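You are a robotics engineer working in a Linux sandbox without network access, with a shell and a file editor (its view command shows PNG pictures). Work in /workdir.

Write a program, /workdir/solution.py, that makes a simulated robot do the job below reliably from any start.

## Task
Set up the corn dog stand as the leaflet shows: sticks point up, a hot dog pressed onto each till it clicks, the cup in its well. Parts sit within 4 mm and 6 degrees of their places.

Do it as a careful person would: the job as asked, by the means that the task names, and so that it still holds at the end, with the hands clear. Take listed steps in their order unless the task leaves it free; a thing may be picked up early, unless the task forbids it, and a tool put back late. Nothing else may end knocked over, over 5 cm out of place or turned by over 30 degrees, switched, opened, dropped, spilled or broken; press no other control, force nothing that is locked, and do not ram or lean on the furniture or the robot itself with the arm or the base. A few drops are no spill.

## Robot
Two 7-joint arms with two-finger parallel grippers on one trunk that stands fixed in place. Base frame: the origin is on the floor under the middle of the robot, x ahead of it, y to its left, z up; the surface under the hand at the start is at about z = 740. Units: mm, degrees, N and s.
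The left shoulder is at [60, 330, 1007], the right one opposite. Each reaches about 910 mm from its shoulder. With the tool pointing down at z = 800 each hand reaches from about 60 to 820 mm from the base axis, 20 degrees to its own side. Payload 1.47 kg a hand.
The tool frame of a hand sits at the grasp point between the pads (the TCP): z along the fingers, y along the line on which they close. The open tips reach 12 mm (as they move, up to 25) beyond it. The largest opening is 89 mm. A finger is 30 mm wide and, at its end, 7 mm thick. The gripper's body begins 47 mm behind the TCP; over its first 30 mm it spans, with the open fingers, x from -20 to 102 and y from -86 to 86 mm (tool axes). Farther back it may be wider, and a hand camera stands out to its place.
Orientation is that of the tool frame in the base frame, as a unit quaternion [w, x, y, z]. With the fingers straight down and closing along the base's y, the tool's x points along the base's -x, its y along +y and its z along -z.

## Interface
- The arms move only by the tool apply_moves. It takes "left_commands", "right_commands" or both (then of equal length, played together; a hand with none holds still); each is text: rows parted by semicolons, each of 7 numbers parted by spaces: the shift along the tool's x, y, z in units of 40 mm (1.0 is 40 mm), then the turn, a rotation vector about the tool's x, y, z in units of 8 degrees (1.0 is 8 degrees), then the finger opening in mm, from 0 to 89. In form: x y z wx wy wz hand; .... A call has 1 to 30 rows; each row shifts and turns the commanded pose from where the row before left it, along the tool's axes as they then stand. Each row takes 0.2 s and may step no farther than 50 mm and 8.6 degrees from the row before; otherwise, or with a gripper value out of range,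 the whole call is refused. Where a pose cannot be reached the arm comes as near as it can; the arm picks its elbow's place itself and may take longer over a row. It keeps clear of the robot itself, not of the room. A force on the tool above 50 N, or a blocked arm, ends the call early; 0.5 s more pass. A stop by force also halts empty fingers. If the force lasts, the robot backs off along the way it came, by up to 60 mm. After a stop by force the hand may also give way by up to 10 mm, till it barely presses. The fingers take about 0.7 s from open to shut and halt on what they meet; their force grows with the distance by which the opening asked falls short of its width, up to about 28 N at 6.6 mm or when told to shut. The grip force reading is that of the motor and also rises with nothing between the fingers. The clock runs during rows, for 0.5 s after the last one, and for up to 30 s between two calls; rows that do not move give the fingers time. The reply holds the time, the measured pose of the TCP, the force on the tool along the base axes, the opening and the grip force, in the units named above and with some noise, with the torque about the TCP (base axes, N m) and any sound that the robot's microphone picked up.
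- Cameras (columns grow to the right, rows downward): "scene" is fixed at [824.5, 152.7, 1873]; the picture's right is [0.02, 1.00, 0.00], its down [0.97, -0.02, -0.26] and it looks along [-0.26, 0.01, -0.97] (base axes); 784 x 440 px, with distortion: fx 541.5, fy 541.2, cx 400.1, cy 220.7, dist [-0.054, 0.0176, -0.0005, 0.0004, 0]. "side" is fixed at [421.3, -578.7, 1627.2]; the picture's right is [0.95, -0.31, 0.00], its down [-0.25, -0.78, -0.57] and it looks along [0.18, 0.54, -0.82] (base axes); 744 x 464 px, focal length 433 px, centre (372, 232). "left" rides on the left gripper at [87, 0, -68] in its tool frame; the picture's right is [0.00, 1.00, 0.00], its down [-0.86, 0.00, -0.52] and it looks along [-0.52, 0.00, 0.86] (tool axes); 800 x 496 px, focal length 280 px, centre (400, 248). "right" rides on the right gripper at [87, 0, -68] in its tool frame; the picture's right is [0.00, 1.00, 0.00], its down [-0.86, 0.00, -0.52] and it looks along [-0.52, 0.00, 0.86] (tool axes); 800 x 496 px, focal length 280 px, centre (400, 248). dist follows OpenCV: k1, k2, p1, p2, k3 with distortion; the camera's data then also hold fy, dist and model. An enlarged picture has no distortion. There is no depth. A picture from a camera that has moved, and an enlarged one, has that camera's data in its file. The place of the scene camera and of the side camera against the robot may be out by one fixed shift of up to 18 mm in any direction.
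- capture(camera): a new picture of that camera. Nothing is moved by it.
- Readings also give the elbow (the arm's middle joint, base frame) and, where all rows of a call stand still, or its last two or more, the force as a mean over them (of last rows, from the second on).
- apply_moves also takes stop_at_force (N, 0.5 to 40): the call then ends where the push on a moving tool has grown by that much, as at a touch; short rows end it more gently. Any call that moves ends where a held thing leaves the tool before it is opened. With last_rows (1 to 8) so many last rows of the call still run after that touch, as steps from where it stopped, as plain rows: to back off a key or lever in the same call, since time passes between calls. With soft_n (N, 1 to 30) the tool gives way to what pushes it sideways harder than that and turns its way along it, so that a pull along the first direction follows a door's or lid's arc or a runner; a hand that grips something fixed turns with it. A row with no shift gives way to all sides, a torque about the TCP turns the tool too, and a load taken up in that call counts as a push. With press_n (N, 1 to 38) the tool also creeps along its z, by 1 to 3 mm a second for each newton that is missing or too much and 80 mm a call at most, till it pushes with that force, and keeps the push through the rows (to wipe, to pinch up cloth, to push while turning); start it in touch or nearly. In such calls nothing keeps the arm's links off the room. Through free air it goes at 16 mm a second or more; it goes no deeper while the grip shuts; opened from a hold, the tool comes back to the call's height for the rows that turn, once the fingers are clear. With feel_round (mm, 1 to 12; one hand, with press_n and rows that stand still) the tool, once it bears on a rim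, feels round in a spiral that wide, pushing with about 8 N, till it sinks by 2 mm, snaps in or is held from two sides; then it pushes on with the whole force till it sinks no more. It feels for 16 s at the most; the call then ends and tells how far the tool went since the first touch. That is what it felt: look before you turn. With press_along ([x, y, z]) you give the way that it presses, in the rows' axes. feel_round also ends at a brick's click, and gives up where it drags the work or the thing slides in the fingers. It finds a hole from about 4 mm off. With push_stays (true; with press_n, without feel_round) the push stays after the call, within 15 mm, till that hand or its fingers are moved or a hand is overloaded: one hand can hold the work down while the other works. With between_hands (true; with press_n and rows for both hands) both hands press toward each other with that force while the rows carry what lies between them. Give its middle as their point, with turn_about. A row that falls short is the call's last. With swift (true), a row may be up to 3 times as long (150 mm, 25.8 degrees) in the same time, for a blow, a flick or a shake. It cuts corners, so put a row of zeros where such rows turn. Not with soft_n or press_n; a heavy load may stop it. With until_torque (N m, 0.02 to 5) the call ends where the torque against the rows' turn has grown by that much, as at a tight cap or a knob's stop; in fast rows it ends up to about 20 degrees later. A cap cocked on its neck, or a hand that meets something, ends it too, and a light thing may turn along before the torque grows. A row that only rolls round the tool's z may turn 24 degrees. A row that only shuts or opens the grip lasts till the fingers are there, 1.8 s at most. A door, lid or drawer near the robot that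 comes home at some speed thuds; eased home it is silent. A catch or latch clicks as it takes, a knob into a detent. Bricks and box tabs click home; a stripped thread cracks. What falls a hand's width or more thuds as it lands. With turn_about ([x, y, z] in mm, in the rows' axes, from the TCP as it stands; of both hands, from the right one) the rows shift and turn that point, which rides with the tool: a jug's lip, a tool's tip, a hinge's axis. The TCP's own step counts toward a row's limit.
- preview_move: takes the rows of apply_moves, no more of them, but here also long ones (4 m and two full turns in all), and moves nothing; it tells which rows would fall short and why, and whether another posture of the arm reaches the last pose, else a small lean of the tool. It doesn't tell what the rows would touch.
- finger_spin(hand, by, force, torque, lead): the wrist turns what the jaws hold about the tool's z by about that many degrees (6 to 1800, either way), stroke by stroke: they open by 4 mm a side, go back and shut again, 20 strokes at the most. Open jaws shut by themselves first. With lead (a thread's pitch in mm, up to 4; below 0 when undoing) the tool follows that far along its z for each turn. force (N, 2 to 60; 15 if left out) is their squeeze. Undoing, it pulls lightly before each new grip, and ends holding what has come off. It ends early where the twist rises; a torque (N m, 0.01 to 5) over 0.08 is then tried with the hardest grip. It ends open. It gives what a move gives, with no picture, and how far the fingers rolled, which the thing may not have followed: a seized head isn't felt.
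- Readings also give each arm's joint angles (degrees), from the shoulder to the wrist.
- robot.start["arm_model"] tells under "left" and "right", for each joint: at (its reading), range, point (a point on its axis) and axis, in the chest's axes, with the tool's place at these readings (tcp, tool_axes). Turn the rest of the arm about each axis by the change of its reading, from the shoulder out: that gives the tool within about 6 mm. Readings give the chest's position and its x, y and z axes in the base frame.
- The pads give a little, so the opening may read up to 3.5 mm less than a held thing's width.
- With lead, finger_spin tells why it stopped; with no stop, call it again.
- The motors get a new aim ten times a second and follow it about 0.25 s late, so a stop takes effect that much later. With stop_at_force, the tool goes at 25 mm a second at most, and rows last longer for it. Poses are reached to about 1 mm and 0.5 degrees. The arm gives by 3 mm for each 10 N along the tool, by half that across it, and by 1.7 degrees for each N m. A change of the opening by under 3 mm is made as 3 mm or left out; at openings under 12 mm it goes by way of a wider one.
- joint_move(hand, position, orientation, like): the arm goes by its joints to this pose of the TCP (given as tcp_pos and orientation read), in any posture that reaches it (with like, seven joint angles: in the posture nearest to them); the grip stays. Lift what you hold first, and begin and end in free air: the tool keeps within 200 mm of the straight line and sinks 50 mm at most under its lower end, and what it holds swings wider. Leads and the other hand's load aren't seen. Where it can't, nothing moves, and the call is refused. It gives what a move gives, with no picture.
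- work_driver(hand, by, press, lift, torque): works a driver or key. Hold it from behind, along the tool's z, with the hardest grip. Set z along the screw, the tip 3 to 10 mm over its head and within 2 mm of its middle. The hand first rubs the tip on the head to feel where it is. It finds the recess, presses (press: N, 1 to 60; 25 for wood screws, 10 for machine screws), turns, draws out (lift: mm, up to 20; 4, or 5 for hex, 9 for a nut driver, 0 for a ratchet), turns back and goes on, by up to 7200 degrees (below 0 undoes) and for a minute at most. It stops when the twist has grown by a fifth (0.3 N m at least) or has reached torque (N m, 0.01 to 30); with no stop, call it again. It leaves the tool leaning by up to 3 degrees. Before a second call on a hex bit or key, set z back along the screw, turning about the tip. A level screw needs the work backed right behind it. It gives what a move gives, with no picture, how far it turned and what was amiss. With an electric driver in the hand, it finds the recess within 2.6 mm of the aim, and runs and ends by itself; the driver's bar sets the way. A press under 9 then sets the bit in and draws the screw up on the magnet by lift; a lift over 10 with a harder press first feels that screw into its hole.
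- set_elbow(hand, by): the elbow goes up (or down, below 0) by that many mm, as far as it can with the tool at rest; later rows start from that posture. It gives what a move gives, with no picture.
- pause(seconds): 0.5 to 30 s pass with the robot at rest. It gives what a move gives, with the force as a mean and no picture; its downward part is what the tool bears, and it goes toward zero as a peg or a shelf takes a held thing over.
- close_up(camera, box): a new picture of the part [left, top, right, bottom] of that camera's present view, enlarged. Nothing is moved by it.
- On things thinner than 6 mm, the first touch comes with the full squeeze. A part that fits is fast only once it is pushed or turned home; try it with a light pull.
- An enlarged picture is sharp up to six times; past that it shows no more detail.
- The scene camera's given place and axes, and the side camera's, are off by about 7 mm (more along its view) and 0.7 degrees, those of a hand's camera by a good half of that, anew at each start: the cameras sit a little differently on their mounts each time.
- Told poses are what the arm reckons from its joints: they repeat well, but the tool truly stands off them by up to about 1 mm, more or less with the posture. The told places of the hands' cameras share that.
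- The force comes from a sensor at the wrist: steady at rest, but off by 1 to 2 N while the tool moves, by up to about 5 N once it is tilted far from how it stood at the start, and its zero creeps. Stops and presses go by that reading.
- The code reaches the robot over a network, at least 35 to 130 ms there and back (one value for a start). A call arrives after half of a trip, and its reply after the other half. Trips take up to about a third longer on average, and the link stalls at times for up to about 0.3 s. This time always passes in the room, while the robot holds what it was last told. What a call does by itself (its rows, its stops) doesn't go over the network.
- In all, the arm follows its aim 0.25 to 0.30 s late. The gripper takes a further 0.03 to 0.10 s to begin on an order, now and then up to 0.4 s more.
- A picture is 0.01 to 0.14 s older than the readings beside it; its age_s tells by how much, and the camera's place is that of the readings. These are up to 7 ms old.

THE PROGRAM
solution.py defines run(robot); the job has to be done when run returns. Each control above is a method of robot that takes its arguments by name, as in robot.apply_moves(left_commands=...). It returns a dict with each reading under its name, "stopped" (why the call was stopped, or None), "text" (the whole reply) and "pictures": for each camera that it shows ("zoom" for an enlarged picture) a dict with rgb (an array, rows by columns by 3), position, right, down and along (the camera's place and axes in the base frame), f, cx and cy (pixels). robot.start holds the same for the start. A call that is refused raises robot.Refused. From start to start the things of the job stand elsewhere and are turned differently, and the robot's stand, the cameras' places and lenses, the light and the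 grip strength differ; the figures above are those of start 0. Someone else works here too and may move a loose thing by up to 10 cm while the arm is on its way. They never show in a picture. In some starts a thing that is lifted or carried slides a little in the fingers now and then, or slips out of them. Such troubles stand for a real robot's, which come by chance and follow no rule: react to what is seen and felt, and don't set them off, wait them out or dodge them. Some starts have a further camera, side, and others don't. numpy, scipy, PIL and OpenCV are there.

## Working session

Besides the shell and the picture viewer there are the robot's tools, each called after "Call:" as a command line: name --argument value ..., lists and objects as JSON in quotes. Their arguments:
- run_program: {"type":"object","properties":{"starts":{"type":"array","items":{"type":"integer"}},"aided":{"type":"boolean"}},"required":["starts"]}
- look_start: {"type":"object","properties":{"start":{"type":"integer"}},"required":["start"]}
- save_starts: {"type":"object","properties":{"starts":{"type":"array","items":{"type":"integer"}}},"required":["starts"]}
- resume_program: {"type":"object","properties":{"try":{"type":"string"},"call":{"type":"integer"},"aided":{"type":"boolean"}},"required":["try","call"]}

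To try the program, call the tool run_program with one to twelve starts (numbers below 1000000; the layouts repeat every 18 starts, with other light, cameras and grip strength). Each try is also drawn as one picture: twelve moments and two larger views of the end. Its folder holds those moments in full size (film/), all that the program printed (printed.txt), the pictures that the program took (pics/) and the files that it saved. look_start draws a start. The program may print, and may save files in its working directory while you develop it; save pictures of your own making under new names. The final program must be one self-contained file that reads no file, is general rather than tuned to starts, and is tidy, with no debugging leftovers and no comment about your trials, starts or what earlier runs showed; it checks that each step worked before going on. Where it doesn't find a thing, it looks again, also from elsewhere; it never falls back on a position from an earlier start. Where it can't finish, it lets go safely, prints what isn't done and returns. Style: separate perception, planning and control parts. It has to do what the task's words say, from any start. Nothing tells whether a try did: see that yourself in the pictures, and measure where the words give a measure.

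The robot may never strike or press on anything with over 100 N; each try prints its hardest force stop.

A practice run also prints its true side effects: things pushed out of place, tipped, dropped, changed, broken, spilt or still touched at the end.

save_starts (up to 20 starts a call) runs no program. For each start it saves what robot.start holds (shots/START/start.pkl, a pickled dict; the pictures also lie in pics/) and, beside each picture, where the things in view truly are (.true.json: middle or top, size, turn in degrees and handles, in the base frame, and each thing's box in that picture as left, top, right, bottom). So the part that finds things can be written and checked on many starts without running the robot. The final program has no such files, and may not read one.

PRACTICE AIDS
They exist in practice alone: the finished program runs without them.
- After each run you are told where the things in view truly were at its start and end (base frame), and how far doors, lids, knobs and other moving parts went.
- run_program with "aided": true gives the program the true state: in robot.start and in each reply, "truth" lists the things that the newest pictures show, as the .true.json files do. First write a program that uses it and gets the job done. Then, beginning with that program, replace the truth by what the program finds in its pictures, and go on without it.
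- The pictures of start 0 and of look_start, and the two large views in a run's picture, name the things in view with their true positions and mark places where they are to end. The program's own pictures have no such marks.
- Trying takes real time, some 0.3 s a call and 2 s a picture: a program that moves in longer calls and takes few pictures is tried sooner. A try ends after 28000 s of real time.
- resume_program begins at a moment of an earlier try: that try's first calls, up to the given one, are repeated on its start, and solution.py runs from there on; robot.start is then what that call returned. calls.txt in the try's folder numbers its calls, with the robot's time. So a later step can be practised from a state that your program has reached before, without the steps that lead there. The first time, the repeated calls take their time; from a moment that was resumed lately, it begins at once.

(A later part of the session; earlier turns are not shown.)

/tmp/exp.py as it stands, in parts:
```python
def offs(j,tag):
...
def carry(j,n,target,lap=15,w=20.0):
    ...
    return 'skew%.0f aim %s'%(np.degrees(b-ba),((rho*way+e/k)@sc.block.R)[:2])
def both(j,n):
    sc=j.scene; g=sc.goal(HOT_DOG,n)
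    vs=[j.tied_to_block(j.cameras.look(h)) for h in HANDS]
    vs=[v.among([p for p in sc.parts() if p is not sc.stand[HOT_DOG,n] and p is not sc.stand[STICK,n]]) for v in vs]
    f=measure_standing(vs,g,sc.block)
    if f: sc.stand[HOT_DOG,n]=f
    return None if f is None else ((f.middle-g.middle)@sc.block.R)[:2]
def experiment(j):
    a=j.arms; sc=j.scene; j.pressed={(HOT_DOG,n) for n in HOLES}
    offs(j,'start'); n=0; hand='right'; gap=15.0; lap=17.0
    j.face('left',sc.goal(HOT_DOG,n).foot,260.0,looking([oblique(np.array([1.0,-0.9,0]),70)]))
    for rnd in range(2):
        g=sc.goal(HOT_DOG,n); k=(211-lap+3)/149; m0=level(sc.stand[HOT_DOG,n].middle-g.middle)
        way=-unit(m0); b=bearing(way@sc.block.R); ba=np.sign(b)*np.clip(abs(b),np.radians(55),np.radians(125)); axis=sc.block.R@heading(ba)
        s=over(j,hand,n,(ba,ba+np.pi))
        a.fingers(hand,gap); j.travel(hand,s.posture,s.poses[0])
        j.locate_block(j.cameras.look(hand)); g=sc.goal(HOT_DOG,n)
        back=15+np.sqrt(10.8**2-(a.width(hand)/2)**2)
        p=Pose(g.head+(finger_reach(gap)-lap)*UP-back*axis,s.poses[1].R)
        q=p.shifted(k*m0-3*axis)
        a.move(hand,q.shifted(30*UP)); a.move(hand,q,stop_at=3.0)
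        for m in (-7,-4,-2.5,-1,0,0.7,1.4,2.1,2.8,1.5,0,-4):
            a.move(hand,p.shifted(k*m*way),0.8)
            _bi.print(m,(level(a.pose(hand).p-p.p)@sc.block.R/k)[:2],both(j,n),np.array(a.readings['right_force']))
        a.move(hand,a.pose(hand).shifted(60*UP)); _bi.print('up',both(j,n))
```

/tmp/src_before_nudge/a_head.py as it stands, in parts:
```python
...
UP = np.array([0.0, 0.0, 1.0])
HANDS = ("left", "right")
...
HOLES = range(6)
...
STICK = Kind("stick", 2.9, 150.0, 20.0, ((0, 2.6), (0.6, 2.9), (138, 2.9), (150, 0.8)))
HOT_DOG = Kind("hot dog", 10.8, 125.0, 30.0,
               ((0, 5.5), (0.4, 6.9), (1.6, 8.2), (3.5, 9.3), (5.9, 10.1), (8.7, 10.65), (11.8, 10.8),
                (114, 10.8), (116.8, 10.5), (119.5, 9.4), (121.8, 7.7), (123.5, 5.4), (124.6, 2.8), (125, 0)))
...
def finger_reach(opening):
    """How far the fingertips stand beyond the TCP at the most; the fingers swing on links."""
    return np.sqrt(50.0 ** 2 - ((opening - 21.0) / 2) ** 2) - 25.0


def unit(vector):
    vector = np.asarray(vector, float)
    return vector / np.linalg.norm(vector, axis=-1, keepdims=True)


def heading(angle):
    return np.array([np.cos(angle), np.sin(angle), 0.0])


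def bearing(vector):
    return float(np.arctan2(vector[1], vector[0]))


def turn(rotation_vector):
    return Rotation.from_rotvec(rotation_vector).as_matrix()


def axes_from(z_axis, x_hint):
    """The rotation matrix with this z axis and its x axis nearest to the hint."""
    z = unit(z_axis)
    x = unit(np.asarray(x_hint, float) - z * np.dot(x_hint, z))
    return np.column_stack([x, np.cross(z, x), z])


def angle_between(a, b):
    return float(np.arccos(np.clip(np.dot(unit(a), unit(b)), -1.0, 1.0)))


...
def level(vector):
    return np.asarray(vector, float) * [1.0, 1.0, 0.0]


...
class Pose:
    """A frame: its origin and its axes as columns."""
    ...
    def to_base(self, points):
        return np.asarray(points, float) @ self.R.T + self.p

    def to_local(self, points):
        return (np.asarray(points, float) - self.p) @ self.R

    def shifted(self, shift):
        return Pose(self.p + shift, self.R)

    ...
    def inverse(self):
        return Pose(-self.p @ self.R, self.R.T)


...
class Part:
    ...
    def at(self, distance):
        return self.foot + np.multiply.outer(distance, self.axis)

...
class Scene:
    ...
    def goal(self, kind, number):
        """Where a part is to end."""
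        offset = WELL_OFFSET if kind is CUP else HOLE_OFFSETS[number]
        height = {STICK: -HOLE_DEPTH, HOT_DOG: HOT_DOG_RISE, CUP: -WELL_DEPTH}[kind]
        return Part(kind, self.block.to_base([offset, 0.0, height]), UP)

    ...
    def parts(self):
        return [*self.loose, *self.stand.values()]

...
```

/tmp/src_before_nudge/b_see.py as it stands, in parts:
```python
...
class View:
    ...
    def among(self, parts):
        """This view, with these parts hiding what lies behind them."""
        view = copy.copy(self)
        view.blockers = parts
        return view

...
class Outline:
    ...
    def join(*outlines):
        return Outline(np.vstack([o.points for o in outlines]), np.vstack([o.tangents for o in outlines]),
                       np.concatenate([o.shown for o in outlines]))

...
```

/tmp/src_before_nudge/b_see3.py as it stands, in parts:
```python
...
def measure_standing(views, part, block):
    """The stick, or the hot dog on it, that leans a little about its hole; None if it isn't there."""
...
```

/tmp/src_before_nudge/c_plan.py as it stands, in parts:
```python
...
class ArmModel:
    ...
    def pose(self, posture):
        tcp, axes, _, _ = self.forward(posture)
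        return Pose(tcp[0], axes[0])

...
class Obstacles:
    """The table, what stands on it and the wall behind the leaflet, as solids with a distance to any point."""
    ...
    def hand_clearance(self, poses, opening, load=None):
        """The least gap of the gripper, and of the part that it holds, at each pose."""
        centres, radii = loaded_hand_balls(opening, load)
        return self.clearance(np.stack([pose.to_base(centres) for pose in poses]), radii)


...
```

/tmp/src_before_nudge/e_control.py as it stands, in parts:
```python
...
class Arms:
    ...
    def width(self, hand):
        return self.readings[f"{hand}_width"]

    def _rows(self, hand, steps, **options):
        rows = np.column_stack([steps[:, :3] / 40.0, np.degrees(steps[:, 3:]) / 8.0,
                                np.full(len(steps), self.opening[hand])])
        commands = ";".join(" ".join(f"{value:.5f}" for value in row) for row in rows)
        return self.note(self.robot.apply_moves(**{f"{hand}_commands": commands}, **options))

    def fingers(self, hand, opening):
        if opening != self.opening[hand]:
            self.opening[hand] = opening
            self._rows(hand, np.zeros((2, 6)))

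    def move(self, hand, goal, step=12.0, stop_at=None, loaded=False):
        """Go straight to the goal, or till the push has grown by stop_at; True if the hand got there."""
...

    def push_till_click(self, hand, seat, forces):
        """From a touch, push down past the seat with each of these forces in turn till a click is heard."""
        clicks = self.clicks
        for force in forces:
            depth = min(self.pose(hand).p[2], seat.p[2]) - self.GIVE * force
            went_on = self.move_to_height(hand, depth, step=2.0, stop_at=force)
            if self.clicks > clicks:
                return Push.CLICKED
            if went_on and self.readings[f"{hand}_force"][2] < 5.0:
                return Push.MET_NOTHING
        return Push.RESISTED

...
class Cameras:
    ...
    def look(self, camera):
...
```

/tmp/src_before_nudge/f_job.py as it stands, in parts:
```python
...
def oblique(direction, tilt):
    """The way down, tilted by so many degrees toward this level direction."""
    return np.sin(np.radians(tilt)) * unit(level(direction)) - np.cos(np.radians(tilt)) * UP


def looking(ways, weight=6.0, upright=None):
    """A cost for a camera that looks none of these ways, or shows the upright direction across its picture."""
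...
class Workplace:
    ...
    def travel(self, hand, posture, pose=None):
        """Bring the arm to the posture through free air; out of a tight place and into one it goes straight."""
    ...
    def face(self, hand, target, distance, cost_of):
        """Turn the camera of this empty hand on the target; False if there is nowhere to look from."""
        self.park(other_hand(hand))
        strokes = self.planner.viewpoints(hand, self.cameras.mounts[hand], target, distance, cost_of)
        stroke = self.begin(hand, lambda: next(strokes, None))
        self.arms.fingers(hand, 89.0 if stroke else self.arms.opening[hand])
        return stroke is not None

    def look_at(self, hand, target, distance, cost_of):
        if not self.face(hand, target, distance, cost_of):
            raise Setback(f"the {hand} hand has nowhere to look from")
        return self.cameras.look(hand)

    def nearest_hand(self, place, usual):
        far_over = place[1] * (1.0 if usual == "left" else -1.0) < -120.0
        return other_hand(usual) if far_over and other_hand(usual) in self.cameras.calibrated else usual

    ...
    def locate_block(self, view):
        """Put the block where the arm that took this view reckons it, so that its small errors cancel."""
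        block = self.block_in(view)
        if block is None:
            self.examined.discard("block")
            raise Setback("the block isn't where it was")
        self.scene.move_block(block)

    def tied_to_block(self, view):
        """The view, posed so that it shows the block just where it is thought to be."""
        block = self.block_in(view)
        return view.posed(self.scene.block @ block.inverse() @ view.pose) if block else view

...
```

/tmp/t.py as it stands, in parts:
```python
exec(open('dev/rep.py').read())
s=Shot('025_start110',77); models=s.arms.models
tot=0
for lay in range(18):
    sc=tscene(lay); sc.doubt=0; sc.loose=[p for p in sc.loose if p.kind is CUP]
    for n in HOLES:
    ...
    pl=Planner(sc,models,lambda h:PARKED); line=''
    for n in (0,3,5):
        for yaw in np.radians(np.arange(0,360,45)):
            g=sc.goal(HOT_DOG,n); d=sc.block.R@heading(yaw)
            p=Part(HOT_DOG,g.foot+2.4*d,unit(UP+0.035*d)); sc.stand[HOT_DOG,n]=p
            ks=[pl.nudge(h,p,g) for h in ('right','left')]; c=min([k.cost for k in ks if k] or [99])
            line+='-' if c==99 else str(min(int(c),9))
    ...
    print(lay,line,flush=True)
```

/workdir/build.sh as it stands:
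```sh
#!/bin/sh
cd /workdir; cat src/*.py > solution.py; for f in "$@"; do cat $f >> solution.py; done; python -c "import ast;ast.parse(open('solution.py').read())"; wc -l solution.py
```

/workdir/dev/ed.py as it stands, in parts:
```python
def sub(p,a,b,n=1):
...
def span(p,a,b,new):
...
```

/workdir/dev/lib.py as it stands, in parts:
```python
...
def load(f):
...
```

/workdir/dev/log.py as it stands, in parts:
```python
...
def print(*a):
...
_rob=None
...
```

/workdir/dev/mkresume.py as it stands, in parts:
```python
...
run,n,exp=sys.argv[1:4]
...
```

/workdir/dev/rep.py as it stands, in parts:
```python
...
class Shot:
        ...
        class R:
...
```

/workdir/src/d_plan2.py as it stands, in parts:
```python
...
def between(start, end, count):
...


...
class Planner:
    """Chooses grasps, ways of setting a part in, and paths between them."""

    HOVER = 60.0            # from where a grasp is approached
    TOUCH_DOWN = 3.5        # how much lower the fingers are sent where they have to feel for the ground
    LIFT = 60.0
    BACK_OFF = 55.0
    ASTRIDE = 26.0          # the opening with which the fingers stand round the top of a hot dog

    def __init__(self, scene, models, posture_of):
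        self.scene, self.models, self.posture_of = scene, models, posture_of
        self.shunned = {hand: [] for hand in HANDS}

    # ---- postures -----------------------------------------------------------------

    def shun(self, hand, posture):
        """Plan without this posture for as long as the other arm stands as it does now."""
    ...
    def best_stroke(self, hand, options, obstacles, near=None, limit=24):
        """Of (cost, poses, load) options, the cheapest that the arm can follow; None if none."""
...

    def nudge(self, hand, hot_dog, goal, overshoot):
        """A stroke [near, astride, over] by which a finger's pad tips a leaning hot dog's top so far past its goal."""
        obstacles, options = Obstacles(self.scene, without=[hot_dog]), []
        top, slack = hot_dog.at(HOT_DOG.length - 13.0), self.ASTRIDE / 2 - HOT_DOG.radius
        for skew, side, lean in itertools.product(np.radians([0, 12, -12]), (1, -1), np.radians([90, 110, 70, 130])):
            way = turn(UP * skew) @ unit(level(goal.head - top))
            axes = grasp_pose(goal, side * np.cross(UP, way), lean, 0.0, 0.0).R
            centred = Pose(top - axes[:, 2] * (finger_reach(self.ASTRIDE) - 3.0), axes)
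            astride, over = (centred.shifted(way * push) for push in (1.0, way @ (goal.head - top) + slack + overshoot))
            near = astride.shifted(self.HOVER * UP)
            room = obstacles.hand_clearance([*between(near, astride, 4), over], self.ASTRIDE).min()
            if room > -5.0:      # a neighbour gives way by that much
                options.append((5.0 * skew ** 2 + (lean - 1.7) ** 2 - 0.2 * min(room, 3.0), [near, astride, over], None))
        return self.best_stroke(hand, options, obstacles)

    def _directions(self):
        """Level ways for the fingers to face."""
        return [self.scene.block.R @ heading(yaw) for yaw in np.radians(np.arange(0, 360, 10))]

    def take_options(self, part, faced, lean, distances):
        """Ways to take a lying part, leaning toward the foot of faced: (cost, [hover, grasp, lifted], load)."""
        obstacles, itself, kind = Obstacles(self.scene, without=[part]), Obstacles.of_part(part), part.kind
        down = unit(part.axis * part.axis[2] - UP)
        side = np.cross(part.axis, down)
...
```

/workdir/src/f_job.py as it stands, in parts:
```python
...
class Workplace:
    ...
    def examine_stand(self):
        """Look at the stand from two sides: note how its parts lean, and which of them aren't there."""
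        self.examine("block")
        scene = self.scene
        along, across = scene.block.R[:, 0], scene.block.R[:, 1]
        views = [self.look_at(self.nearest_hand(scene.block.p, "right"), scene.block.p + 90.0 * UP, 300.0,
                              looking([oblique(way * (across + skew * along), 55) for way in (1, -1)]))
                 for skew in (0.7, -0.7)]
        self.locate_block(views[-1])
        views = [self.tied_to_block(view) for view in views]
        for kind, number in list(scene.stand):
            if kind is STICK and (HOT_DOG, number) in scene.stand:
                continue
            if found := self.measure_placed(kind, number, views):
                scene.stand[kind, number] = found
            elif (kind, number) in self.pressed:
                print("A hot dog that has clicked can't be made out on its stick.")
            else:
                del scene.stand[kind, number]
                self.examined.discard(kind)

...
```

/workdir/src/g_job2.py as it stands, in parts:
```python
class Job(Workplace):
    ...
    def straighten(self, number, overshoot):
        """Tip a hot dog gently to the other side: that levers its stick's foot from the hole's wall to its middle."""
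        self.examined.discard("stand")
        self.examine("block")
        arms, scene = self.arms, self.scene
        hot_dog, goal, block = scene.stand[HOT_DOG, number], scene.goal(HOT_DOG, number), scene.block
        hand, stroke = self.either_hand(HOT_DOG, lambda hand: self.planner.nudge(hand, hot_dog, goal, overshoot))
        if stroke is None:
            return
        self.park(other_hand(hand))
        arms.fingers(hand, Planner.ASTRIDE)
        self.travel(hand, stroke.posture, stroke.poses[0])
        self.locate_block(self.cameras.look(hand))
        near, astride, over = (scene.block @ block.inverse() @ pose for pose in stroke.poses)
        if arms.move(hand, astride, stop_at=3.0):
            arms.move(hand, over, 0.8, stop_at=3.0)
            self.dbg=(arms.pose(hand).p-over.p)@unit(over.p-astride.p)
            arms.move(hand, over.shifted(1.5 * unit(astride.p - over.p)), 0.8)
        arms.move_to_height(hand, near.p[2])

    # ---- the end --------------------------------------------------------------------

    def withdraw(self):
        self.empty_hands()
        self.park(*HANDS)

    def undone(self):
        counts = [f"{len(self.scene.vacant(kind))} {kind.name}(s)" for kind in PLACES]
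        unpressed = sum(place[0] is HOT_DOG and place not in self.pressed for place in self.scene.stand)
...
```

Call:
resume_program --try "025_start110" --call 312 --aided true

```text
start 110: the program ran to its end; ended at 522 s after 9 calls; force stops 0; side effects: none; picture: runs/039_start110/film.png
truly, at the start (base frame, mm): skewer block middle [531.0, -86.0, 758.0], turned 1.0 degrees; pointed stick middle [415.0, 245.0, 761.0], turned 180.0 degrees; pointed stick middle [458.0, 245.0, 761.0], turned 180.0 degrees; pointed stick middle [501.0, 245.0, 761.0], turned 180.0 degrees; pointed stick middle [544.0, 245.0, 761.0], turned 180.0 degrees; pointed stick middle [587.0, 245.0, 761.0], turned 180.0 degrees; pointed stick middle [630.0, 244.0, 761.0], turned 180.0 degrees; dipping cup middle [705.0, -294.0, 805.0], turned -167.0 degrees; hot dog middle [368.0, -350.0, 760.0], turned -179.0 degrees; hot dog middle [411.0, -351.0, 760.0], turned -179.0 degrees; hot dog middle [454.0, -352.0, 760.0], turned -179.0 degrees; hot dog middle [497.0, -353.0, 760.0], turned -179.0 degrees; hot dog middle [540.0, -354.0, 760.0], turned -179.0 degrees; hot dog middle [583.0, -355.0, 760.0], turned -179.0 degrees; stick rest middle [523.0, 245.0, 751.0], turned -90.0 degrees; ribbed board middle [476.0, -353.0, 750.0], turned -91.0 degrees
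truly, at the end (base frame, mm): skewer block middle [531.0, -86.0, 758.0], turned 1.0 degrees; pointed stick middle [606.0, -82.0, 821.0], turned -88.0 degrees; pointed stick middle [561.0, -84.0, 821.0], turned -61.0 degrees; pointed stick middle [512.0, -88.0, 821.0], turned -73.0 degrees; pointed stick middle [466.0, -88.0, 821.0], turned -95.0 degrees; pointed stick middle [422.0, -86.0, 821.0], turned -69.0 degrees; pointed stick middle [376.0, -87.0, 821.0], turned -90.0 degrees; dipping cup middle [668.0, -83.0, 817.0], turned 4.0 degrees; hot dog middle [606.0, -80.0, 895.0], turned 62.0 degrees; hot dog middle [563.0, -82.0, 895.0], turned 61.0 degrees; hot dog middle [510.0, -90.0, 895.0], turned 50.0 degrees; hot dog middle [463.0, -90.0, 897.0], turned -18.0 degrees; hot dog middle [423.0, -84.0, 895.0], turned -38.0 degrees; hot dog middle [376.0, -85.0, 895.0], turned -38.0 degrees; stick rest middle [546.0, 109.0, 751.0], turned -43.0 degrees; muffin middle [375.0, -880.0, 756.0], turned -40.0 degrees
start [0.8 4.3] 2 | [1.2 3.6] 2 | [-4.7 -3.2] 2 | [-3.4 -3.1] 2 | [3.5 3.1] 2 | [0.4 4.6] 2
522 CRASH
522 Traceback (most recent call last):
  File "solution.py", line 2839, in run
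    try: experiment(j)
         ~~~
```

```bash
cd /workdir; tail -4 runs/039*/log.txt | cut -c1-200; sed -i 's/260.0,looking(\[oblique(np.array(\[1.0,-0.9,0\]),70)\])/380.0,looking([oblique(np.array([-0.9,-1.0,0]),65)])/' /tmp/exp.py; python dev/mkresume.py 025_start110 77 /tmp/exp.py
```

```text
    a.fingers(hand,gap); j.travel(hand,s.posture,s.poses[0])
                                       ^^^^^^^^^
AttributeError: 'NoneType' object has no attribute 'posture'

2936 solution.py
```

Call:
resume_program --try "025_start110" --call 312 --aided true

```text
start 110: the program ran to its end; ended at 575 s after 94 calls; force stops 0; side effects: none; picture: runs/040_start110/film.png
truly, at the start (base frame, mm): skewer block middle [531.0, -86.0, 758.0], turned 1.0 degrees; pointed stick middle [415.0, 245.0, 761.0], turned 180.0 degrees; pointed stick middle [458.0, 245.0, 761.0], turned 180.0 degrees; pointed stick middle [501.0, 245.0, 761.0], turned 180.0 degrees; pointed stick middle [544.0, 245.0, 761.0], turned 180.0 degrees; pointed stick middle [587.0, 245.0, 761.0], turned 180.0 degrees; pointed stick middle [630.0, 244.0, 761.0], turned 180.0 degrees; dipping cup middle [705.0, -294.0, 805.0], turned -167.0 degrees; hot dog middle [368.0, -350.0, 760.0], turned -179.0 degrees; hot dog middle [411.0, -351.0, 760.0], turned -179.0 degrees; hot dog middle [454.0, -352.0, 760.0], turned -179.0 degrees; hot dog middle [497.0, -353.0, 760.0], turned -179.0 degrees; hot dog middle [540.0, -354.0, 760.0], turned -179.0 degrees; hot dog middle [583.0, -355.0, 760.0], turned -179.0 degrees; stick rest middle [523.0, 245.0, 751.0], turned -90.0 degrees; ribbed board middle [476.0, -353.0, 750.0], turned -91.0 degrees
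truly, at the end (base frame, mm): skewer block middle [531.0, -86.0, 758.0], turned 1.0 degrees; pointed stick middle [606.0, -82.0, 821.0], turned -88.0 degrees; pointed stick middle [561.0, -84.0, 821.0], turned -61.0 degrees; pointed stick middle [512.0, -88.0, 821.0], turned -73.0 degrees; pointed stick middle [466.0, -88.0, 821.0], turned -96.0 degrees; pointed stick middle [422.0, -86.0, 821.0], turned -69.0 degrees; pointed stick middle [376.0, -88.0, 821.0], turned -90.0 degrees; dipping cup middle [668.0, -83.0, 817.0], turned 4.0 degrees; hot dog middle [606.0, -80.0, 895.0], turned 63.0 degrees; hot dog middle [563.0, -82.0, 895.0], turned 61.0 degrees; hot dog middle [510.0, -90.0, 895.0], turned 50.0 degrees; hot dog middle [463.0, -90.0, 897.0], turned -18.0 degrees; hot dog middle [422.0, -84.0, 895.0], turned -38.0 degrees; hot dog middle [376.0, -86.0, 895.0], turned -38.0 degrees; stick rest middle [546.0, 109.0, 751.0], turned -43.0 degrees; leaflet middle [844.0, 23.0, 873.0], turned -85.0 degrees
start [1.  3.8] 2 | [1.3 3.9] 2 | [-4.6 -3. ] 2 | [-3.2 -3. ] 2 | [3.6 3.1] 2 | [0.5 4.4] 2
-7 [1.9 6.6] [0.8 4.2] [0.  0.7 0.5]
-4 [0.7 3.8] [-0.2  3.6] [0.4 0.2 0.3]
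-2.5 [0.8 2.8] [0.  2.5] [0.2 0.2 0.7]
-1 [0.7 0.6] [ 0.2 -0.5] [0.2 0.7 0.2]
0 [-0.2  0.1] [ 0.1 -0.6] [0.1 0.5 0.1]
0.7 [-0.3 -1.1] [ 0.1 -1.1] [0.1 0.1 0.4]
1.4 [-0.1 -0.8] [-0.1 -0.9] [0.4 0.2 0.3]
2.1 [-0.8 -2.3] [-0.8 -2.2] [0.4 0.6 0.3]
2.8 [-0.3 -2.4] [-0.2 -2.6] [0.  0.2 0.3]
1.5 [-0.7 -1.4] [-0.7 -2.6] [0.1 0.3 0.2]
0 [ 0.4 -0.3] [-0.8 -2.6] [0.3 0.4 0.4]
-4 [0.6 3.6] [-0.8 -2.7] [0.2 0.  0.5]
up [-1.  -2.7]
-7 [-2.1 -6.8] [-0.4 -1.8] [0.1 0.5 0.6]
-4 [-2.1 -3.7] [-0.5 -1.7] [0.4 0.2 0.5]
-2.5 [-1.  -2.3] [-0.7 -1.4] [0.  0.5 0.5]
-1 [-0. -1.] [0.2 2.5] [0.5 0.5 0.2]
0 [-0.2  0.2] [0.3 2.3] [0.5 0.2 0.4]
0.7 [-0.1  0.1] [0.2 2.2] [0.4 0.3 0.4]
1.4 [1.  1.6] [0.9 2.8] [0.2 0.2 0.6]
2.1 [1.  1.6] [0.7 3.1] [0.4 0.3 0.1]
2.8 [0.7 2.9] [0.7 3.6] [ 0.2 -0.1  0.2]
1.5 [0.3 2. ] [0.6 3.5] [0.  0.1 0.2]
0 [-0.1 -0.2] [0.9 3.5] [0.  0.3 0.3]
-4 [-0.8 -3.8] [1.2 3.9] [0.2 0.3 0. ]
up [0.9 3.4]
```

```bash
cd /workdir; cat > /tmp/e.py <<'E'
exec(open('dev/ed.py').read())
span('src/d_plan2.py','''    def nudge(self, hand, hot_dog, goal''','''    def _directions(self):''','''    def nudge(self, hand, hot_dog, goal, overshoot):
        """A stroke [near, behind, touch, over] that tips a leaning hot dog's top so far past its goal.

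        The top is led in the gap between the two fingers' edges. Where its neighbours leave no room
        to push against its lean, the stroke only makes it lean across the row.
        """
        obstacles, options, across = Obstacles(self.scene, without=[hot_dog]), [], self.scene.block.R[:, 1]
        top, upright = (part.at(HOT_DOG.length - 17.0) for part in (hot_dog, goal))
        back = unit(level(upright - top))
        ways = [(3.0 * skew ** 2, turn(UP * skew) @ back, overshoot * back) for skew in np.radians(range(-24, 25, 8))]
        ways += [(4.0 - way @ back, way, 5.0 * way) for way in (across, -across) if way @ back > -0.3]
        reach = np.sqrt(HOT_DOG.radius ** 2 - (self.FORK / 2) ** 2)
        for (cost, way, beyond), side, tilt in itertools.product(ways, (1, -1), np.radians([0, 15, 30])):
            axes = axes_from(np.sin(tilt) * way - np.cos(tilt) * UP, side * way)
            touch = Pose(top - reach * way - axes @ [side * 15.0, 0.0, finger_reach(self.FORK)], axes)
            behind, over = touch.shifted(-3.0 * way), touch.shifted(level(upright - top) + beyond)
            near = behind.shifted(self.HOVER * UP)
            room = obstacles.hand_clearance([*between(near, behind, 4), over], self.FORK).min()
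            if room > -1.5:
                options.append((cost + 2.0 * tilt - 0.1 * min(room, 3.0), [near, behind, touch, over], None))
        return self.best_stroke(hand, options, obstacles)

''')
sub('src/d_plan2.py','''    ASTRIDE = 26.0          # the opening with which the fingers stand round the top of a hot dog
''','''    FORK = 15.0             # the opening with which the fingers' edges lead the top of a hot dog
''')
span('src/g_job2.py','''        arms.fingers(hand, Planner.ASTRIDE)''','''    # ---- the end ---''','''        arms.fingers(hand, Planner.FORK)
        self.travel(hand, stroke.posture, stroke.poses[0])
        self.locate_block(self.cameras.look(hand))
        near, behind, touch, over = (scene.block @ block.inverse() @ pose for pose in stroke.poses)
        if arms.move(hand, behind, stop_at=3.0) and arms.move(hand, touch, 1.0, stop_at=3.0):
            arms.move(hand, over, 0.6, stop_at=3.0)
            self.dbg=level(arms.pose(hand).p-over.p)+level(over.p-touch.p)+level(hot_dog.at(108.0)-goal.foot),np.degrees(angle_between(over.p-touch.p,touch.p-behind.p))
            arms.move(hand, behind, 1.0)
        arms.move(hand, near)

''')
E
python /tmp/e.py; sed -i 's/pl.nudge(h,p,g)/pl.nudge(h,p,g,2.4)/; s/np.arange(0,360,45)/np.arange(0,360,30)/; s/for n in (0,3,5)/for n in (0,4,5)/' /tmp/t.py; OMP_NUM_THREADS=1 python /tmp/t.py
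python - <<'E'
s=open('/tmp/exp.py').read()
s=s[:s.index('def experiment')]+'''def experiment(j):
    a=j.arms; sc=j.scene; j.pressed={(HOT_DOG,n) for n in HOLES}
    rng=np.random.default_rng(0); ns=(0,1,3,4,5)
    offs(j,'start')
    for m in (2.4,2.4,0,1.5,1.5,0,2.4,2.4):
        if not m:
            for n in ns: carry(j,n,4.4*heading(rng.uniform(0,7)))
            offs(j,'reset'); continue
        outs=[]
        for n in ns:
            if np.linalg.norm(level(sc.stand[HOT_DOG,n].middle-sc.goal(HOT_DOG,n).middle))<3.3: outs.append('-'); continue
            j.dbg=(np.zeros(3),99); j.straighten(n,m); outs.append('%s sk%.0f'%((j.dbg[0]@sc.block.R*149/196)[:2],j.dbg[1]))
        _bi.print(m,' | '.join(outs))
        _rob.r.pause(seconds=5)
        offs(j,'after')
'''
open('/tmp/exp.py','w').write(s)
E
python dev/mkresume.py 025_start110 77 /tmp/exp.py
```

```text
0 300000000000 [465. 130.] 300000300000 [643.  82.] 475000400014 [687.  71.] 
1 321000000000 [676. 186.] 4-----410001 [729.  10.] 2-----410000 [743. -34.] 
2 300000000000 [376. -89.] 300000300000 [560. -85.] 000000300000 [606. -85.] 
3 300000000000 [549.  86.] 300000300000 [454. -72.] 000000300000 [ 430. -111.] 
4 300000000000 [497. 100.] 430000300068 [681. 106.] 5430004101-- [727. 108.] 
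5 400024444000 [701.  66.] 300000300000 [518.  89.] 000000300000 [473.  94.] 
6 300000000000 [488. 106.] 300000300000 [511. -77.] 000000300000 [ 516. -122.] 
7 300000000000 [454.  68.] 300000300003 [638.  55.] 441000400014 [684.  52.] 
8 300000000000 [526. 222.] 300000300000 [516.  38.] 000000300000 [514.  -8.] 
9 300000000000 [ 490. -135.] 400000300025 [644. -35.] 4100004001-- [683. -10.] 
10 300000000000 [344. 169.] 300000300000 [523. 127.] 000000300000 [568. 117.] 
11 300000000000 [ 454. -200.] 300000300000 [513. -26.] 000000300000 [528.  18.] 
12 300000000000 [405. -79.] 300000300000 [513.  69.] 000000300000 [540. 107.] 
13 300000000000 [571. 151.] 300000300000 [523. -27.] 000000300000 [512. -71.] 
14 300000000000 [590.  51.] 300000300000 [ 594. -133.] 000000300000 [ 594. -179.] 
15 300000000000 [ 553. -139.] 300000311-22 [628.  29.] 000000322-10 [647.  72.] 
16 300000000000 [599. -70.] 300000300000 [605. 114.] 000000300000 [607. 160.] 
17 300000000000 [485.  33.] 300000300000 [ 459. -149.] 000000300000 [ 453. -194.] 
2940 solution.py
```

Call:
resume_program --try "025_start110" --call 312 --aided true

```text
start 110: the program ran to its end; ended at 1146 s after 335 calls; force stops 0; side effects: none; picture: runs/041_start110/film.png
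truly, at the start (base frame, mm): skewer block middle [531.0, -86.0, 758.0], turned 1.0 degrees; pointed stick middle [415.0, 245.0, 761.0], turned 180.0 degrees; pointed stick middle [458.0, 245.0, 761.0], turned 180.0 degrees; pointed stick middle [501.0, 245.0, 761.0], turned 180.0 degrees; pointed stick middle [544.0, 245.0, 761.0], turned 180.0 degrees; pointed stick middle [587.0, 245.0, 761.0], turned 180.0 degrees; pointed stick middle [630.0, 244.0, 761.0], turned 180.0 degrees; dipping cup middle [705.0, -294.0, 805.0], turned -167.0 degrees; hot dog middle [368.0, -350.0, 760.0], turned -179.0 degrees; hot dog middle [411.0, -351.0, 760.0], turned -179.0 degrees; hot dog middle [454.0, -352.0, 760.0], turned -179.0 degrees; hot dog middle [497.0, -353.0, 760.0], turned -179.0 degrees; hot dog middle [540.0, -354.0, 760.0], turned -179.0 degrees; hot dog middle [583.0, -355.0, 760.0], turned -179.0 degrees; stick rest middle [523.0, 245.0, 751.0], turned -90.0 degrees; ribbed board middle [476.0, -353.0, 750.0], turned -91.0 degrees
truly, at the end (base frame, mm): skewer block middle [531.0, -86.0, 758.0], turned 1.0 degrees; pointed stick middle [606.0, -85.0, 821.0], turned -92.0 degrees; pointed stick middle [558.0, -84.0, 821.0], turned -66.0 degrees; pointed stick middle [512.0, -87.0, 821.0], turned -72.0 degrees; pointed stick middle [466.0, -88.0, 821.0], turned -96.0 degrees; pointed stick middle [421.0, -86.0, 821.0], turned -67.0 degrees; pointed stick middle [375.0, -87.0, 821.0], turned -90.0 degrees; dipping cup middle [668.0, -83.0, 817.0], turned 4.0 degrees; hot dog middle [607.0, -86.0, 895.0], turned 59.0 degrees; hot dog middle [556.0, -83.0, 895.0], turned 56.0 degrees; hot dog middle [510.0, -87.0, 895.0], turned 52.0 degrees; hot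 dog middle [463.0, -90.0, 897.0], turned -19.0 degrees; hot dog middle [420.0, -83.0, 895.0], turned -36.0 degrees; hot dog middle [375.0, -85.0, 895.0], turned -39.0 degrees; ribbed board middle [476.0, -353.0, 750.0], turned -91.0 degrees; leaflet middle [844.0, 23.0, 873.0], turned -85.0 degrees
start [1.2 3.3] 2 | [1.4 3.5] 2 | [-4.5 -3.3] 2 | [-3.2 -3.3] 2 | [3.6 2.8] 2 | [0.5 4.3] 2
2.4 [-0.9 -2.4] sk0 | [-1.2 -2.3] sk0 | [0.7 1.6] sk8 | [-1.5 -1.5] sk16 | [-0.4 -2.2] sk0
after [-3.7 -3.6] 2 | [-3.2 -3.2] 2 | [-4.8 -2.6] 2 | [-3.9  2.3] 2 | [-3.1 -1.8] 1 | [-0.3 -2.1] 1
2.4 [1.7 2.2] sk0 | [1.4 1.5] sk8 | [ 1.1 -1.5] sk8 | [2.2 0.3] sk8 | -
after [2.7 3.2] 2 | [2.4 1.6] 1 | [-4.9 -2.8] 2 | [-4.7  0.1] 2 | [-0.6  1.1] 0 | [-3.7 -3. ] 2
reset [-3.7 -3.6] 2 | [-1.2  4.7] 2 | [-5.  -2.9] 2 | [4.3 1.6] 2 | [1.8 0.8] 1 | [ 3.4 -2.1] 2
1.5 [0.5 1.2] sk0 | [ 0.6 -0.8] sk0 | [-2.   0.2] sk24 | - | [-1.2  1.8] sk0
after [-4.9 -0.7] 2 | [-1.5  4.7] 2 | [-5.  -2.5] 2 | [-0.5  4.4] 2 | [4. 0.] 2 | [-0.8  0.6] 0
1.5 [ 1.1 -0.1] sk0 | [ 0.4 -1. ] sk0 | [ 0.6 -1.9] sk0 | [0.8 3.5] sk47 | -
after [-3.7  1.7] 2 | [-4.  1.] 2 | [-4.8 -2.6] 2 | [ 0.2 -1.9] 1 | [1.8 3.8] 2 | [-2.4 -1.3] 1
reset [4.8 0.2] 2 | [-4.5 -2.7] 2 | [-4.9 -2.5] 2 | [-2.4 -3.3] 2 | [-1.4 -1.5] 1 | [-3.7 -0.7] 2
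2.4 [ 0.7 -4. ] sk51 | [1. 1.] sk24 | [0.6 2.2] sk0 | - | [-0.   3.7] sk40
after [-1.8 -4.3] 2 | [-4.3 -0.6] 2 | [-4.9 -3. ] 2 | [-3.2  1.6] 2 | [-3.8 -3.2] 2 | [-2.1  3.2] 2
2.4 [0.  2.4] sk0 | [0.2 4.2] sk44 | [ 1.9 -0.3] sk8 | [1.6 1.1] sk0 | [ 1.1 -1.9] sk0
after [-0.5  3.7] 2 | [-1.2  4.7] 2 | [-4.7 -1.5] 2 | [-3.6  0.1] 2 | [-2.8  2.6] 2 | [ 1.6 -0.7] 1
```

```bash
cd /workdir; python - <<'E'
s=open('/tmp/exp.py').read()
s=s[:s.index('def experiment')]+'''def both(j,n):
    sc=j.scene; g=sc.goal(HOT_DOG,n)
    vs=[j.tied_to_block(j.cameras.look(h)) for h in HANDS]
    vs=[v.among([p for p in sc.parts() if p is not sc.stand[HOT_DOG,n] and p is not sc.stand[STICK,n]]) for v in vs]
    f=measure_standing(vs,g,sc.block)
    if f: sc.stand[HOT_DOG,n]=f
    return None if f is None else ((f.middle-g.middle)@sc.block.R)[:2]
def experiment(j):
    a=j.arms; sc=j.scene; j.pressed={(HOT_DOG,n) for n in HOLES}
    offs(j,'start'); n=0; hand='right'; gap=15.0; lap=17.0
    j.face('left',sc.goal(HOT_DOG,n).foot,380.0,looking([oblique(np.array([-0.9,-1.0,0]),65)]))
    for rnd in range(8):
        g=sc.goal(HOT_DOG,n); k=(211-lap+3)/149; m0=level(sc.stand[HOT_DOG,n].middle-g.middle)
        way=-unit(m0); b=bearing(way@sc.block.R); ba=np.sign(b)*np.clip(abs(b),np.radians(55),np.radians(125)); axis=sc.block.R@heading(ba)
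        s=over(j,hand,n,(ba,ba+np.pi))
        a.fingers(hand,gap); j.travel(hand,s.posture,s.poses[0])
        j.locate_block(j.cameras.look(hand)); g=sc.goal(HOT_DOG,n)
        back=15+np.sqrt(10.8**2-(a.width(hand)/2)**2)
        p=Pose(g.head+(finger_reach(gap)-lap)*UP-back*axis,s.poses[1].R)
        q=p.shifted(k*m0-3*axis)
        a.move(hand,q.shifted(30*UP)); a.move(hand,q,stop_at=3.0)
        out=['side %.0f from %s'%(p.R[:,0]@axis,both(j,n))]
        for m in ((1.8,-7) if np.linalg.norm(m0)>3.5 else (4.5,-7)):
            a.move(hand,p.shifted(k*m*way),0.8,stop_at=3.0 if rnd%4<2 else None)
            out.append('%s: %s'%((level(a.pose(hand).p-p.p)@sc.block.R/k)[:2],both(j,n)))
        a.move(hand,a.pose(hand).shifted(60*UP)); out.append('up %s'%both(j,n))
        _rob.r.pause(seconds=10); out.append('later %s'%both(j,n))
        _bi.print(' | '.join(out))
'''
open('/tmp/exp.py','w').write(s)
E
python dev/mkresume.py 025_start110 77 /tmp/exp.py
```

```text
2953 solution.py
```

Call:
resume_program --try "025_start110" --call 312 --aided true

```text
start 110: the program ran to its end; ended at 735 s after 152 calls; force stops 0; side effects: none; picture: runs/042_start110/film.png
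truly, at the start (base frame, mm): skewer block middle [531.0, -86.0, 758.0], turned 1.0 degrees; pointed stick middle [415.0, 245.0, 761.0], turned 180.0 degrees; pointed stick middle [458.0, 245.0, 761.0], turned 180.0 degrees; pointed stick middle [501.0, 245.0, 761.0], turned 180.0 degrees; pointed stick middle [544.0, 245.0, 761.0], turned 180.0 degrees; pointed stick middle [587.0, 245.0, 761.0], turned 180.0 degrees; pointed stick middle [630.0, 244.0, 761.0], turned 180.0 degrees; dipping cup middle [705.0, -294.0, 805.0], turned -167.0 degrees; hot dog middle [368.0, -350.0, 760.0], turned -179.0 degrees; hot dog middle [411.0, -351.0, 760.0], turned -179.0 degrees; hot dog middle [454.0, -352.0, 760.0], turned -179.0 degrees; hot dog middle [497.0, -353.0, 760.0], turned -179.0 degrees; hot dog middle [540.0, -354.0, 760.0], turned -179.0 degrees; hot dog middle [583.0, -355.0, 760.0], turned -179.0 degrees; stick rest middle [523.0, 245.0, 751.0], turned -90.0 degrees; ribbed board middle [476.0, -353.0, 750.0], turned -91.0 degrees
truly, at the end (base frame, mm): skewer block middle [531.0, -86.0, 758.0], turned 1.0 degrees; pointed stick middle [606.0, -82.0, 821.0], turned -88.0 degrees; pointed stick middle [561.0, -84.0, 821.0], turned -61.0 degrees; pointed stick middle [512.0, -88.0, 821.0], turned -73.0 degrees; pointed stick middle [466.0, -88.0, 821.0], turned -96.0 degrees; pointed stick middle [422.0, -86.0, 821.0], turned -69.0 degrees; pointed stick middle [376.0, -87.0, 821.0], turned -90.0 degrees; dipping cup middle [668.0, -83.0, 817.0], turned 4.0 degrees; hot dog middle [606.0, -80.0, 895.0], turned 63.0 degrees; hot dog middle [563.0, -82.0, 895.0], turned 61.0 degrees; hot dog middle [510.0, -90.0, 895.0], turned 50.0 degrees; hot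 dog middle [463.0, -90.0, 897.0], turned -18.0 degrees; hot dog middle [422.0, -84.0, 895.0], turned -38.0 degrees; hot dog middle [377.0, -85.0, 895.0], turned -39.0 degrees; stick rest middle [546.0, 109.0, 751.0], turned -43.0 degrees; leaflet middle [844.0, 23.0, 873.0], turned -85.0 degrees
start [0.8 4.3] 2 | [1.2 3.6] 2 | [-4.7 -3.2] 2 | [-3.4 -3.1] 2 | [3.5 3.1] 2 | [0.4 4.6] 2
side 1 from [1.  4.5] | [-0.1 -2.7]: [-0.  -2.7] | [1.2 8. ]: [-0.  -2.8] | up [-0.2 -2.9] | later [-0.2 -2.9]
side -1 from [-0.2 -2.1] | [0.6 4.7]: [0.1 4.8] | [-0.7 -6.7]: [0.2 5. ] | up [0.2 4.9] | later [0.2 4.9]
side 1 from [0.4 4.5] | [ 0.4 -2.7]: [ 0.3 -2.4] | [0.7 7.8]: [ 0.2 -2.5] | up [ 0.2 -2.3] | later [ 0.3 -2.2]
side -1 from [ 0.5 -1.8] | [-0.4  3.9]: [-0.2  4.4] | [ 0.7 -7.3]: [-0.5  4.3] | up [-0.4  4.3] | later [-0.3  4.3]
side 1 from [-0.   4.3] | [ 0.2 -2.1]: [-0.4 -2. ] | [-0.1  7.1]: [-0.3 -2.1] | up [-0.6 -2.2] | later [-0.7 -2.2]
side -1 from [-0.2 -1.6] | [2.1 4.7]: [1.9 5.3] | [-2.1 -7.4]: [2.1 5.2] | up [1.7 4.9] | later [1.7 4.8]
side 1 from [2.1 4.9] | [-0.8 -1.8]: [-0.7 -1.5] | [1.8 6.2]: [-0.7 -1.5] | up [-0.8 -1.5] | later [-0.7 -1.4]
side -1 from [-0.6 -0.9] | [1.8 4. ]: [3.7 5.6] | [-2.9 -6.7]: [1. 5.] | up [1.3 4.9] | later [1.3 4.9]
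```

```bash
cd /workdir; python - <<'E'
import numpy as np
r=np.load('/tmp/leans.npy'); m=np.hypot(r[:,1],r[:,2])
print([(int(a),round(b,1)) for a,b in zip(r[m<3.5,0],m[m<3.5])])
s=open('/tmp/exp.py').read()
s=s[:s.index('def experiment')]+'''def experiment(j):
    a=j.arms; sc=j.scene; j.pressed={(HOT_DOG,n) for n in HOLES}
    offs(j,'start')
    for n in (0,None,5,None,1,4,None,3,None):
        if n is None: _rob.r.pause(seconds=30); _rob.r.pause(seconds=30); offs(j,'wait   '); continue
        j.straighten(n,2.4); offs(j,'nudge %d'%n)
'''
open('/tmp/exp.py','w').write(s)
E
python dev/mkresume.py 025_start110 77 /tmp/exp.py
```

```text
[(5, np.float64(1.5)), (0, np.float64(1.6)), (5, np.float64(2.0)), (0, np.float64(1.9)), (5, np.float64(1.1)), (1, np.float64(2.8)), (5, np.float64(3.5)), (0, np.float64(2.6)), (5, np.float64(0.9)), (2, np.float64(3.5)), (5, np.float64(1.3)), (4, np.float64(1.5)), (0, np.float64(2.6)), (5, np.float64(3.2)), (0, np.float64(1.8)), (5, np.float64(0.7))]
2938 solution.py
```

Call:
resume_program --try "025_start110" --call 312 --aided true

```text
start 110: the program ran to its end; ended at 902 s after 93 calls; force stops 0; side effects: none; picture: runs/043_start110/film.png
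truly, at the start (base frame, mm): skewer block middle [531.0, -86.0, 758.0], turned 1.0 degrees; pointed stick middle [415.0, 245.0, 761.0], turned 180.0 degrees; pointed stick middle [458.0, 245.0, 761.0], turned 180.0 degrees; pointed stick middle [501.0, 245.0, 761.0], turned 180.0 degrees; pointed stick middle [544.0, 245.0, 761.0], turned 180.0 degrees; pointed stick middle [587.0, 245.0, 761.0], turned 180.0 degrees; pointed stick middle [630.0, 244.0, 761.0], turned 180.0 degrees; dipping cup middle [705.0, -294.0, 805.0], turned -167.0 degrees; hot dog middle [368.0, -350.0, 760.0], turned -179.0 degrees; hot dog middle [411.0, -351.0, 760.0], turned -179.0 degrees; hot dog middle [454.0, -352.0, 760.0], turned -179.0 degrees; hot dog middle [497.0, -353.0, 760.0], turned -179.0 degrees; hot dog middle [540.0, -354.0, 760.0], turned -179.0 degrees; hot dog middle [583.0, -355.0, 760.0], turned -179.0 degrees; stick rest middle [523.0, 245.0, 751.0], turned -90.0 degrees; ribbed board middle [476.0, -353.0, 750.0], turned -91.0 degrees
truly, at the end (base frame, mm): skewer block middle [531.0, -86.0, 758.0], turned 1.0 degrees; pointed stick middle [604.0, -86.0, 821.0], turned -88.0 degrees; pointed stick middle [559.0, -86.0, 821.0], turned -61.0 degrees; pointed stick middle [514.0, -86.0, 821.0], turned -73.0 degrees; pointed stick middle [466.0, -88.0, 821.0], turned -96.0 degrees; pointed stick middle [422.0, -90.0, 821.0], turned -69.0 degrees; pointed stick middle [374.0, -90.0, 821.0], turned -90.0 degrees; dipping cup middle [668.0, -83.0, 817.0], turned 4.0 degrees; hot dog middle [602.0, -88.0, 895.0], turned 63.0 degrees; hot dog middle [558.0, -87.0, 895.0], turned 61.0 degrees; hot dog middle [515.0, -85.0, 895.0], turned 51.0 degrees; hot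 dog middle [463.0, -90.0, 897.0], turned -18.0 degrees; hot dog middle [423.0, -91.0, 895.0], turned -38.0 degrees; hot dog middle [372.0, -92.0, 895.0], turned -38.0 degrees; ribbed board middle [476.0, -353.0, 750.0], turned -91.0 degrees; leaflet middle [844.0, 23.0, 873.0], turned -85.0 degrees
start [1.2 3.5] 2 | [1.4 3.7] 2 | [-4.5 -3.1] 2 | [-3.1 -3.1] 2 | [3.8 3. ] 2 | [0.7 4.4] 2
nudge 0 [-0.7 -1. ] 1 | [1.2 3.8] 2 | [-4.6 -3. ] 2 | [-3.2 -3.1] 2 | [3.7 3.1] 2 | [0.5 4.6] 2
wait    [-0.8 -1.7] 1 | [0.9 4.1] 2 | [-4.8 -2.7] 2 | [-3.4 -2.7] 2 | [3.7 3.4] 2 | [0.5 4.9] 2
nudge 5 [-1.5 -1.7] 1 | [0.9 4.1] 2 | [-4.8 -2.6] 2 | [-3.4 -2.5] 2 | [3.6 3.6] 2 | [-0.5 -2. ] 1
wait    [-2.1  0.2] 1 | [1.1 3.6] 2 | [-4.7 -3.2] 2 | [-3.4 -3.1] 2 | [3.6 3.1] 2 | [-0.6 -2.3] 1
nudge 1 [-2.1 -2.1] 1 | [ 0.  -1.5] 1 | [-4.8 -2.6] 2 | [-3.4 -2.8] 2 | [3.7 3.3] 2 | [-1.4 -2.5] 1
nudge 4 [-2.5 -2.3] 1 | [ 0.4 -2. ] 1 | [-4.8 -2.7] 2 | [-3.4 -2.9] 2 | [-1.3 -0.8] 1 | [-3.  -2.7] 2
wait    [-2.5 -2.4] 1 | [ 0.3 -2. ] 1 | [-5.  -2.7] 2 | [-3.7 -2.8] 2 | [-1.5 -0.7] 1 | [-3.1 -2.5] 2
nudge 3 [-3.4 -2.9] 2 | [ 1.2 -2.9] 1 | [-5.  -2.8] 2 | [1.4 1.3] 1 | [-1.9 -1.2] 1 | [-3.8 -3.1] 2
wait    [-3.7 -1.1] 2 | [ 1.4 -2.9] 1 | [-4.8 -2.8] 2 | [1.5 1.3] 1 | [-1.8 -1.3] 1 | [-3.7 -3. ] 2
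```

```bash
cd /workdir; cat > /tmp/e.py <<'E'
exec(open('dev/ed.py').read())
span('src/d_plan2.py','''    def nudge(self, hand, hot_dog, goal''','''    def _directions(self):''','''    def nudge(self, hand, hot_dog, goal, overshoot):
        """A stroke [near, behind, over] that tips a leaning hot dog's top so far past its goal.

        The round top is led in the gap between the two fingers' edges. Where the neighbours leave
        no room to push against its lean, the stroke only makes it lean across the row.
        """
        obstacles, options, across = Obstacles(self.scene, without=[hot_dog]), [], self.scene.block.R[:, 1]
        top, upright = (part.at(HOT_DOG.length - HOT_DOG.radius) for part in (hot_dog, goal))
        back, reach = unit(level(upright - top)), np.sqrt(HOT_DOG.radius ** 2 - (self.FORK / 2) ** 2)
        ways = [(3.0 * skew ** 2, turn(UP * skew) @ back, overshoot * back) for skew in np.radians(range(-24, 25, 8))]
        ways += [(4.0 - way @ back, way, 5.0 * way) for way in (across, -across) if way @ back > -0.3]
        for (cost, way, beyond), side, tilt in itertools.product(ways, (1, -1), np.radians([0, 15, -15, 30, -30])):
            axes, edges = (axes_from(np.sin(angle) * way - np.cos(angle) * UP, side * way)
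                           for angle in (tilt, min(tilt, 0.0)))      # tips that lead touch with their corners
            touch = Pose(top + edges @ [-side * reach, 0, 3.0] - axes @ [side * 15.0, 0, finger_reach(self.FORK)], axes)
            behind, over = touch.shifted(-3.0 * way), touch.shifted(level(upright - top) + beyond)
            near = behind.shifted(-self.HOVER * edges[:, 2])
            room = obstacles.hand_clearance([*between(near, behind, 4), over], self.FORK).min()
            if room > -1.0:
                options.append((cost + 2.0 * abs(tilt) - 0.1 * min(room, 3.0), [near, behind, over], None))
        return self.best_stroke(hand, options, obstacles)

''')
span('src/g_job2.py','''        near, behind, touch, over =''','''    # ---- the end ---''','''        near, behind, over = (scene.block @ block.inverse() @ pose for pose in stroke.poses)
        if arms.move(hand, behind, stop_at=3.0):
            arms.dab(hand, over.p)
            self.dbg=np.linalg.norm(over.p-behind.p),np.degrees(np.arccos(abs(over.R[2,2])))
        arms.move(hand, near)

''')
sub('src/e_control.py','''    def push_till_click(self''','''    def dab(self, hand, point):
        """Go to this point close by, slowing down, and at once back again."""
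        start = self.pose(hand)
        shares = np.diff([0.0, 0.4, 0.7, 0.9, 1.0, 1.0, 0.55, 0.1])
        self._rows(hand, np.outer(shares, [*start.to_local(point), 0.0, 0.0, 0.0]), stop_at_force=3.0)
        self.aim[hand] = self.pose(hand)

    def push_till_click(self''')
sub('src/f_job.py','''        """Look at the stand from two sides: note''','''        """Look at the stand from three places: note''')
span('src/f_job.py','''        views = [self.look_at(self.nearest_hand(scene.block.p, "right"), scene.block.p + 90.0 * UP''','''        self.locate_block(views[-1])''','''        hand, row = self.nearest_hand(scene.block.p, "right"), scene.block.to_base([-20.0, 0.0, 90.0])
        views = [self.look_at(hand, row, 300.0, looking([oblique(way * (across + skew * along), 55) for way in (1, -1)]))
                 for skew in (0.6, 0.0, -0.6)]
''')
E
python /tmp/e.py; OMP_NUM_THREADS=1 python /tmp/t.py > /tmp/reach.txt &
python - <<'E'
s=open('/tmp/exp.py').read()
s=s[:s.index('def experiment')]+'''def experiment(j):
    a=j.arms; sc=j.scene; j.pressed={(HOT_DOG,n) for n in HOLES}
    rng=np.random.default_rng(0); ns=(0,1,3,4,5)
    offs(j,'start')
    for m in (1.6,1.6,0,2.2,2.2,2.2):
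        if not m:
            for n in ns: carry(j,n,4.4*heading(rng.uniform(0,7)))
            offs(j,'reset'); continue
        outs=[]
        for n in ns:
            if np.linalg.norm(level(sc.stand[HOT_DOG,n].middle-sc.goal(HOT_DOG,n).middle))<3.3: outs.append('-'); continue
            j.dbg=(99,99); j.straighten(n,m); outs.append('%.1f t%.0f'%j.dbg)
        _bi.print(m,' | '.join(outs))
        offs(j,'after')
'''
open('/tmp/exp.py','w').write(s)
E
python dev/mkresume.py 025_start110 77 /tmp/exp.py; wait; cat /tmp/reach.txt
```

```text
2952 solution.py
0 000000000000 [465. 130.] 000000300000 [643.  82.] 000000400000 [687.  71.] 
1 000000000000 [676. 186.] 010101410001 [729.  10.] 110101410000 [743. -34.] 
2 000000000000 [376. -89.] 000000200000 [560. -85.] 000000300000 [606. -85.] 
3 000000000000 [549.  86.] 000000000000 [454. -72.] 000000000000 [ 430. -111.] 
4 000000000000 [497. 100.] 000000300000 [681. 106.] 001000410100 [727. 108.] 
5 400000000000 [701.  66.] 100000000000 [518.  89.] 000000000000 [473.  94.] 
6 000000000000 [488. 106.] 000000000000 [511. -77.] 000000000000 [ 516. -122.] 
7 000000000000 [454.  68.] 000000300000 [638.  55.] 000000400000 [684.  52.] 
8 000000000000 [526. 222.] 000000000000 [516.  38.] 000000000000 [514.  -8.] 
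9 000000000000 [ 490. -135.] 000000300000 [644. -35.] 000000400000 [683. -10.] 
10 000000000000 [344. 169.] 000000100000 [523. 127.] 000000300000 [568. 117.] 
11 000000000000 [ 454. -200.] 000000000000 [513. -26.] 000000000000 [528.  18.] 
12 000000000000 [405. -79.] 000000000000 [513.  69.] 000000000000 [540. 107.] 
13 000000000000 [571. 151.] 000000000000 [523. -27.] 000000000000 [512. -71.] 
14 000000000000 [590.  51.] 000000000000 [ 594. -133.] 000000000000 [ 594. -179.] 
15 000000000000 [ 553. -139.] 000000000000 [628.  29.] 000000000000 [647.  72.] 
16 000000000000 [599. -70.] 000000000000 [605. 114.] 000000000000 [607. 160.] 
17 000000000000 [485.  33.] 000000000000 [ 459. -149.] 000000000000 [ 453. -194.] 
```

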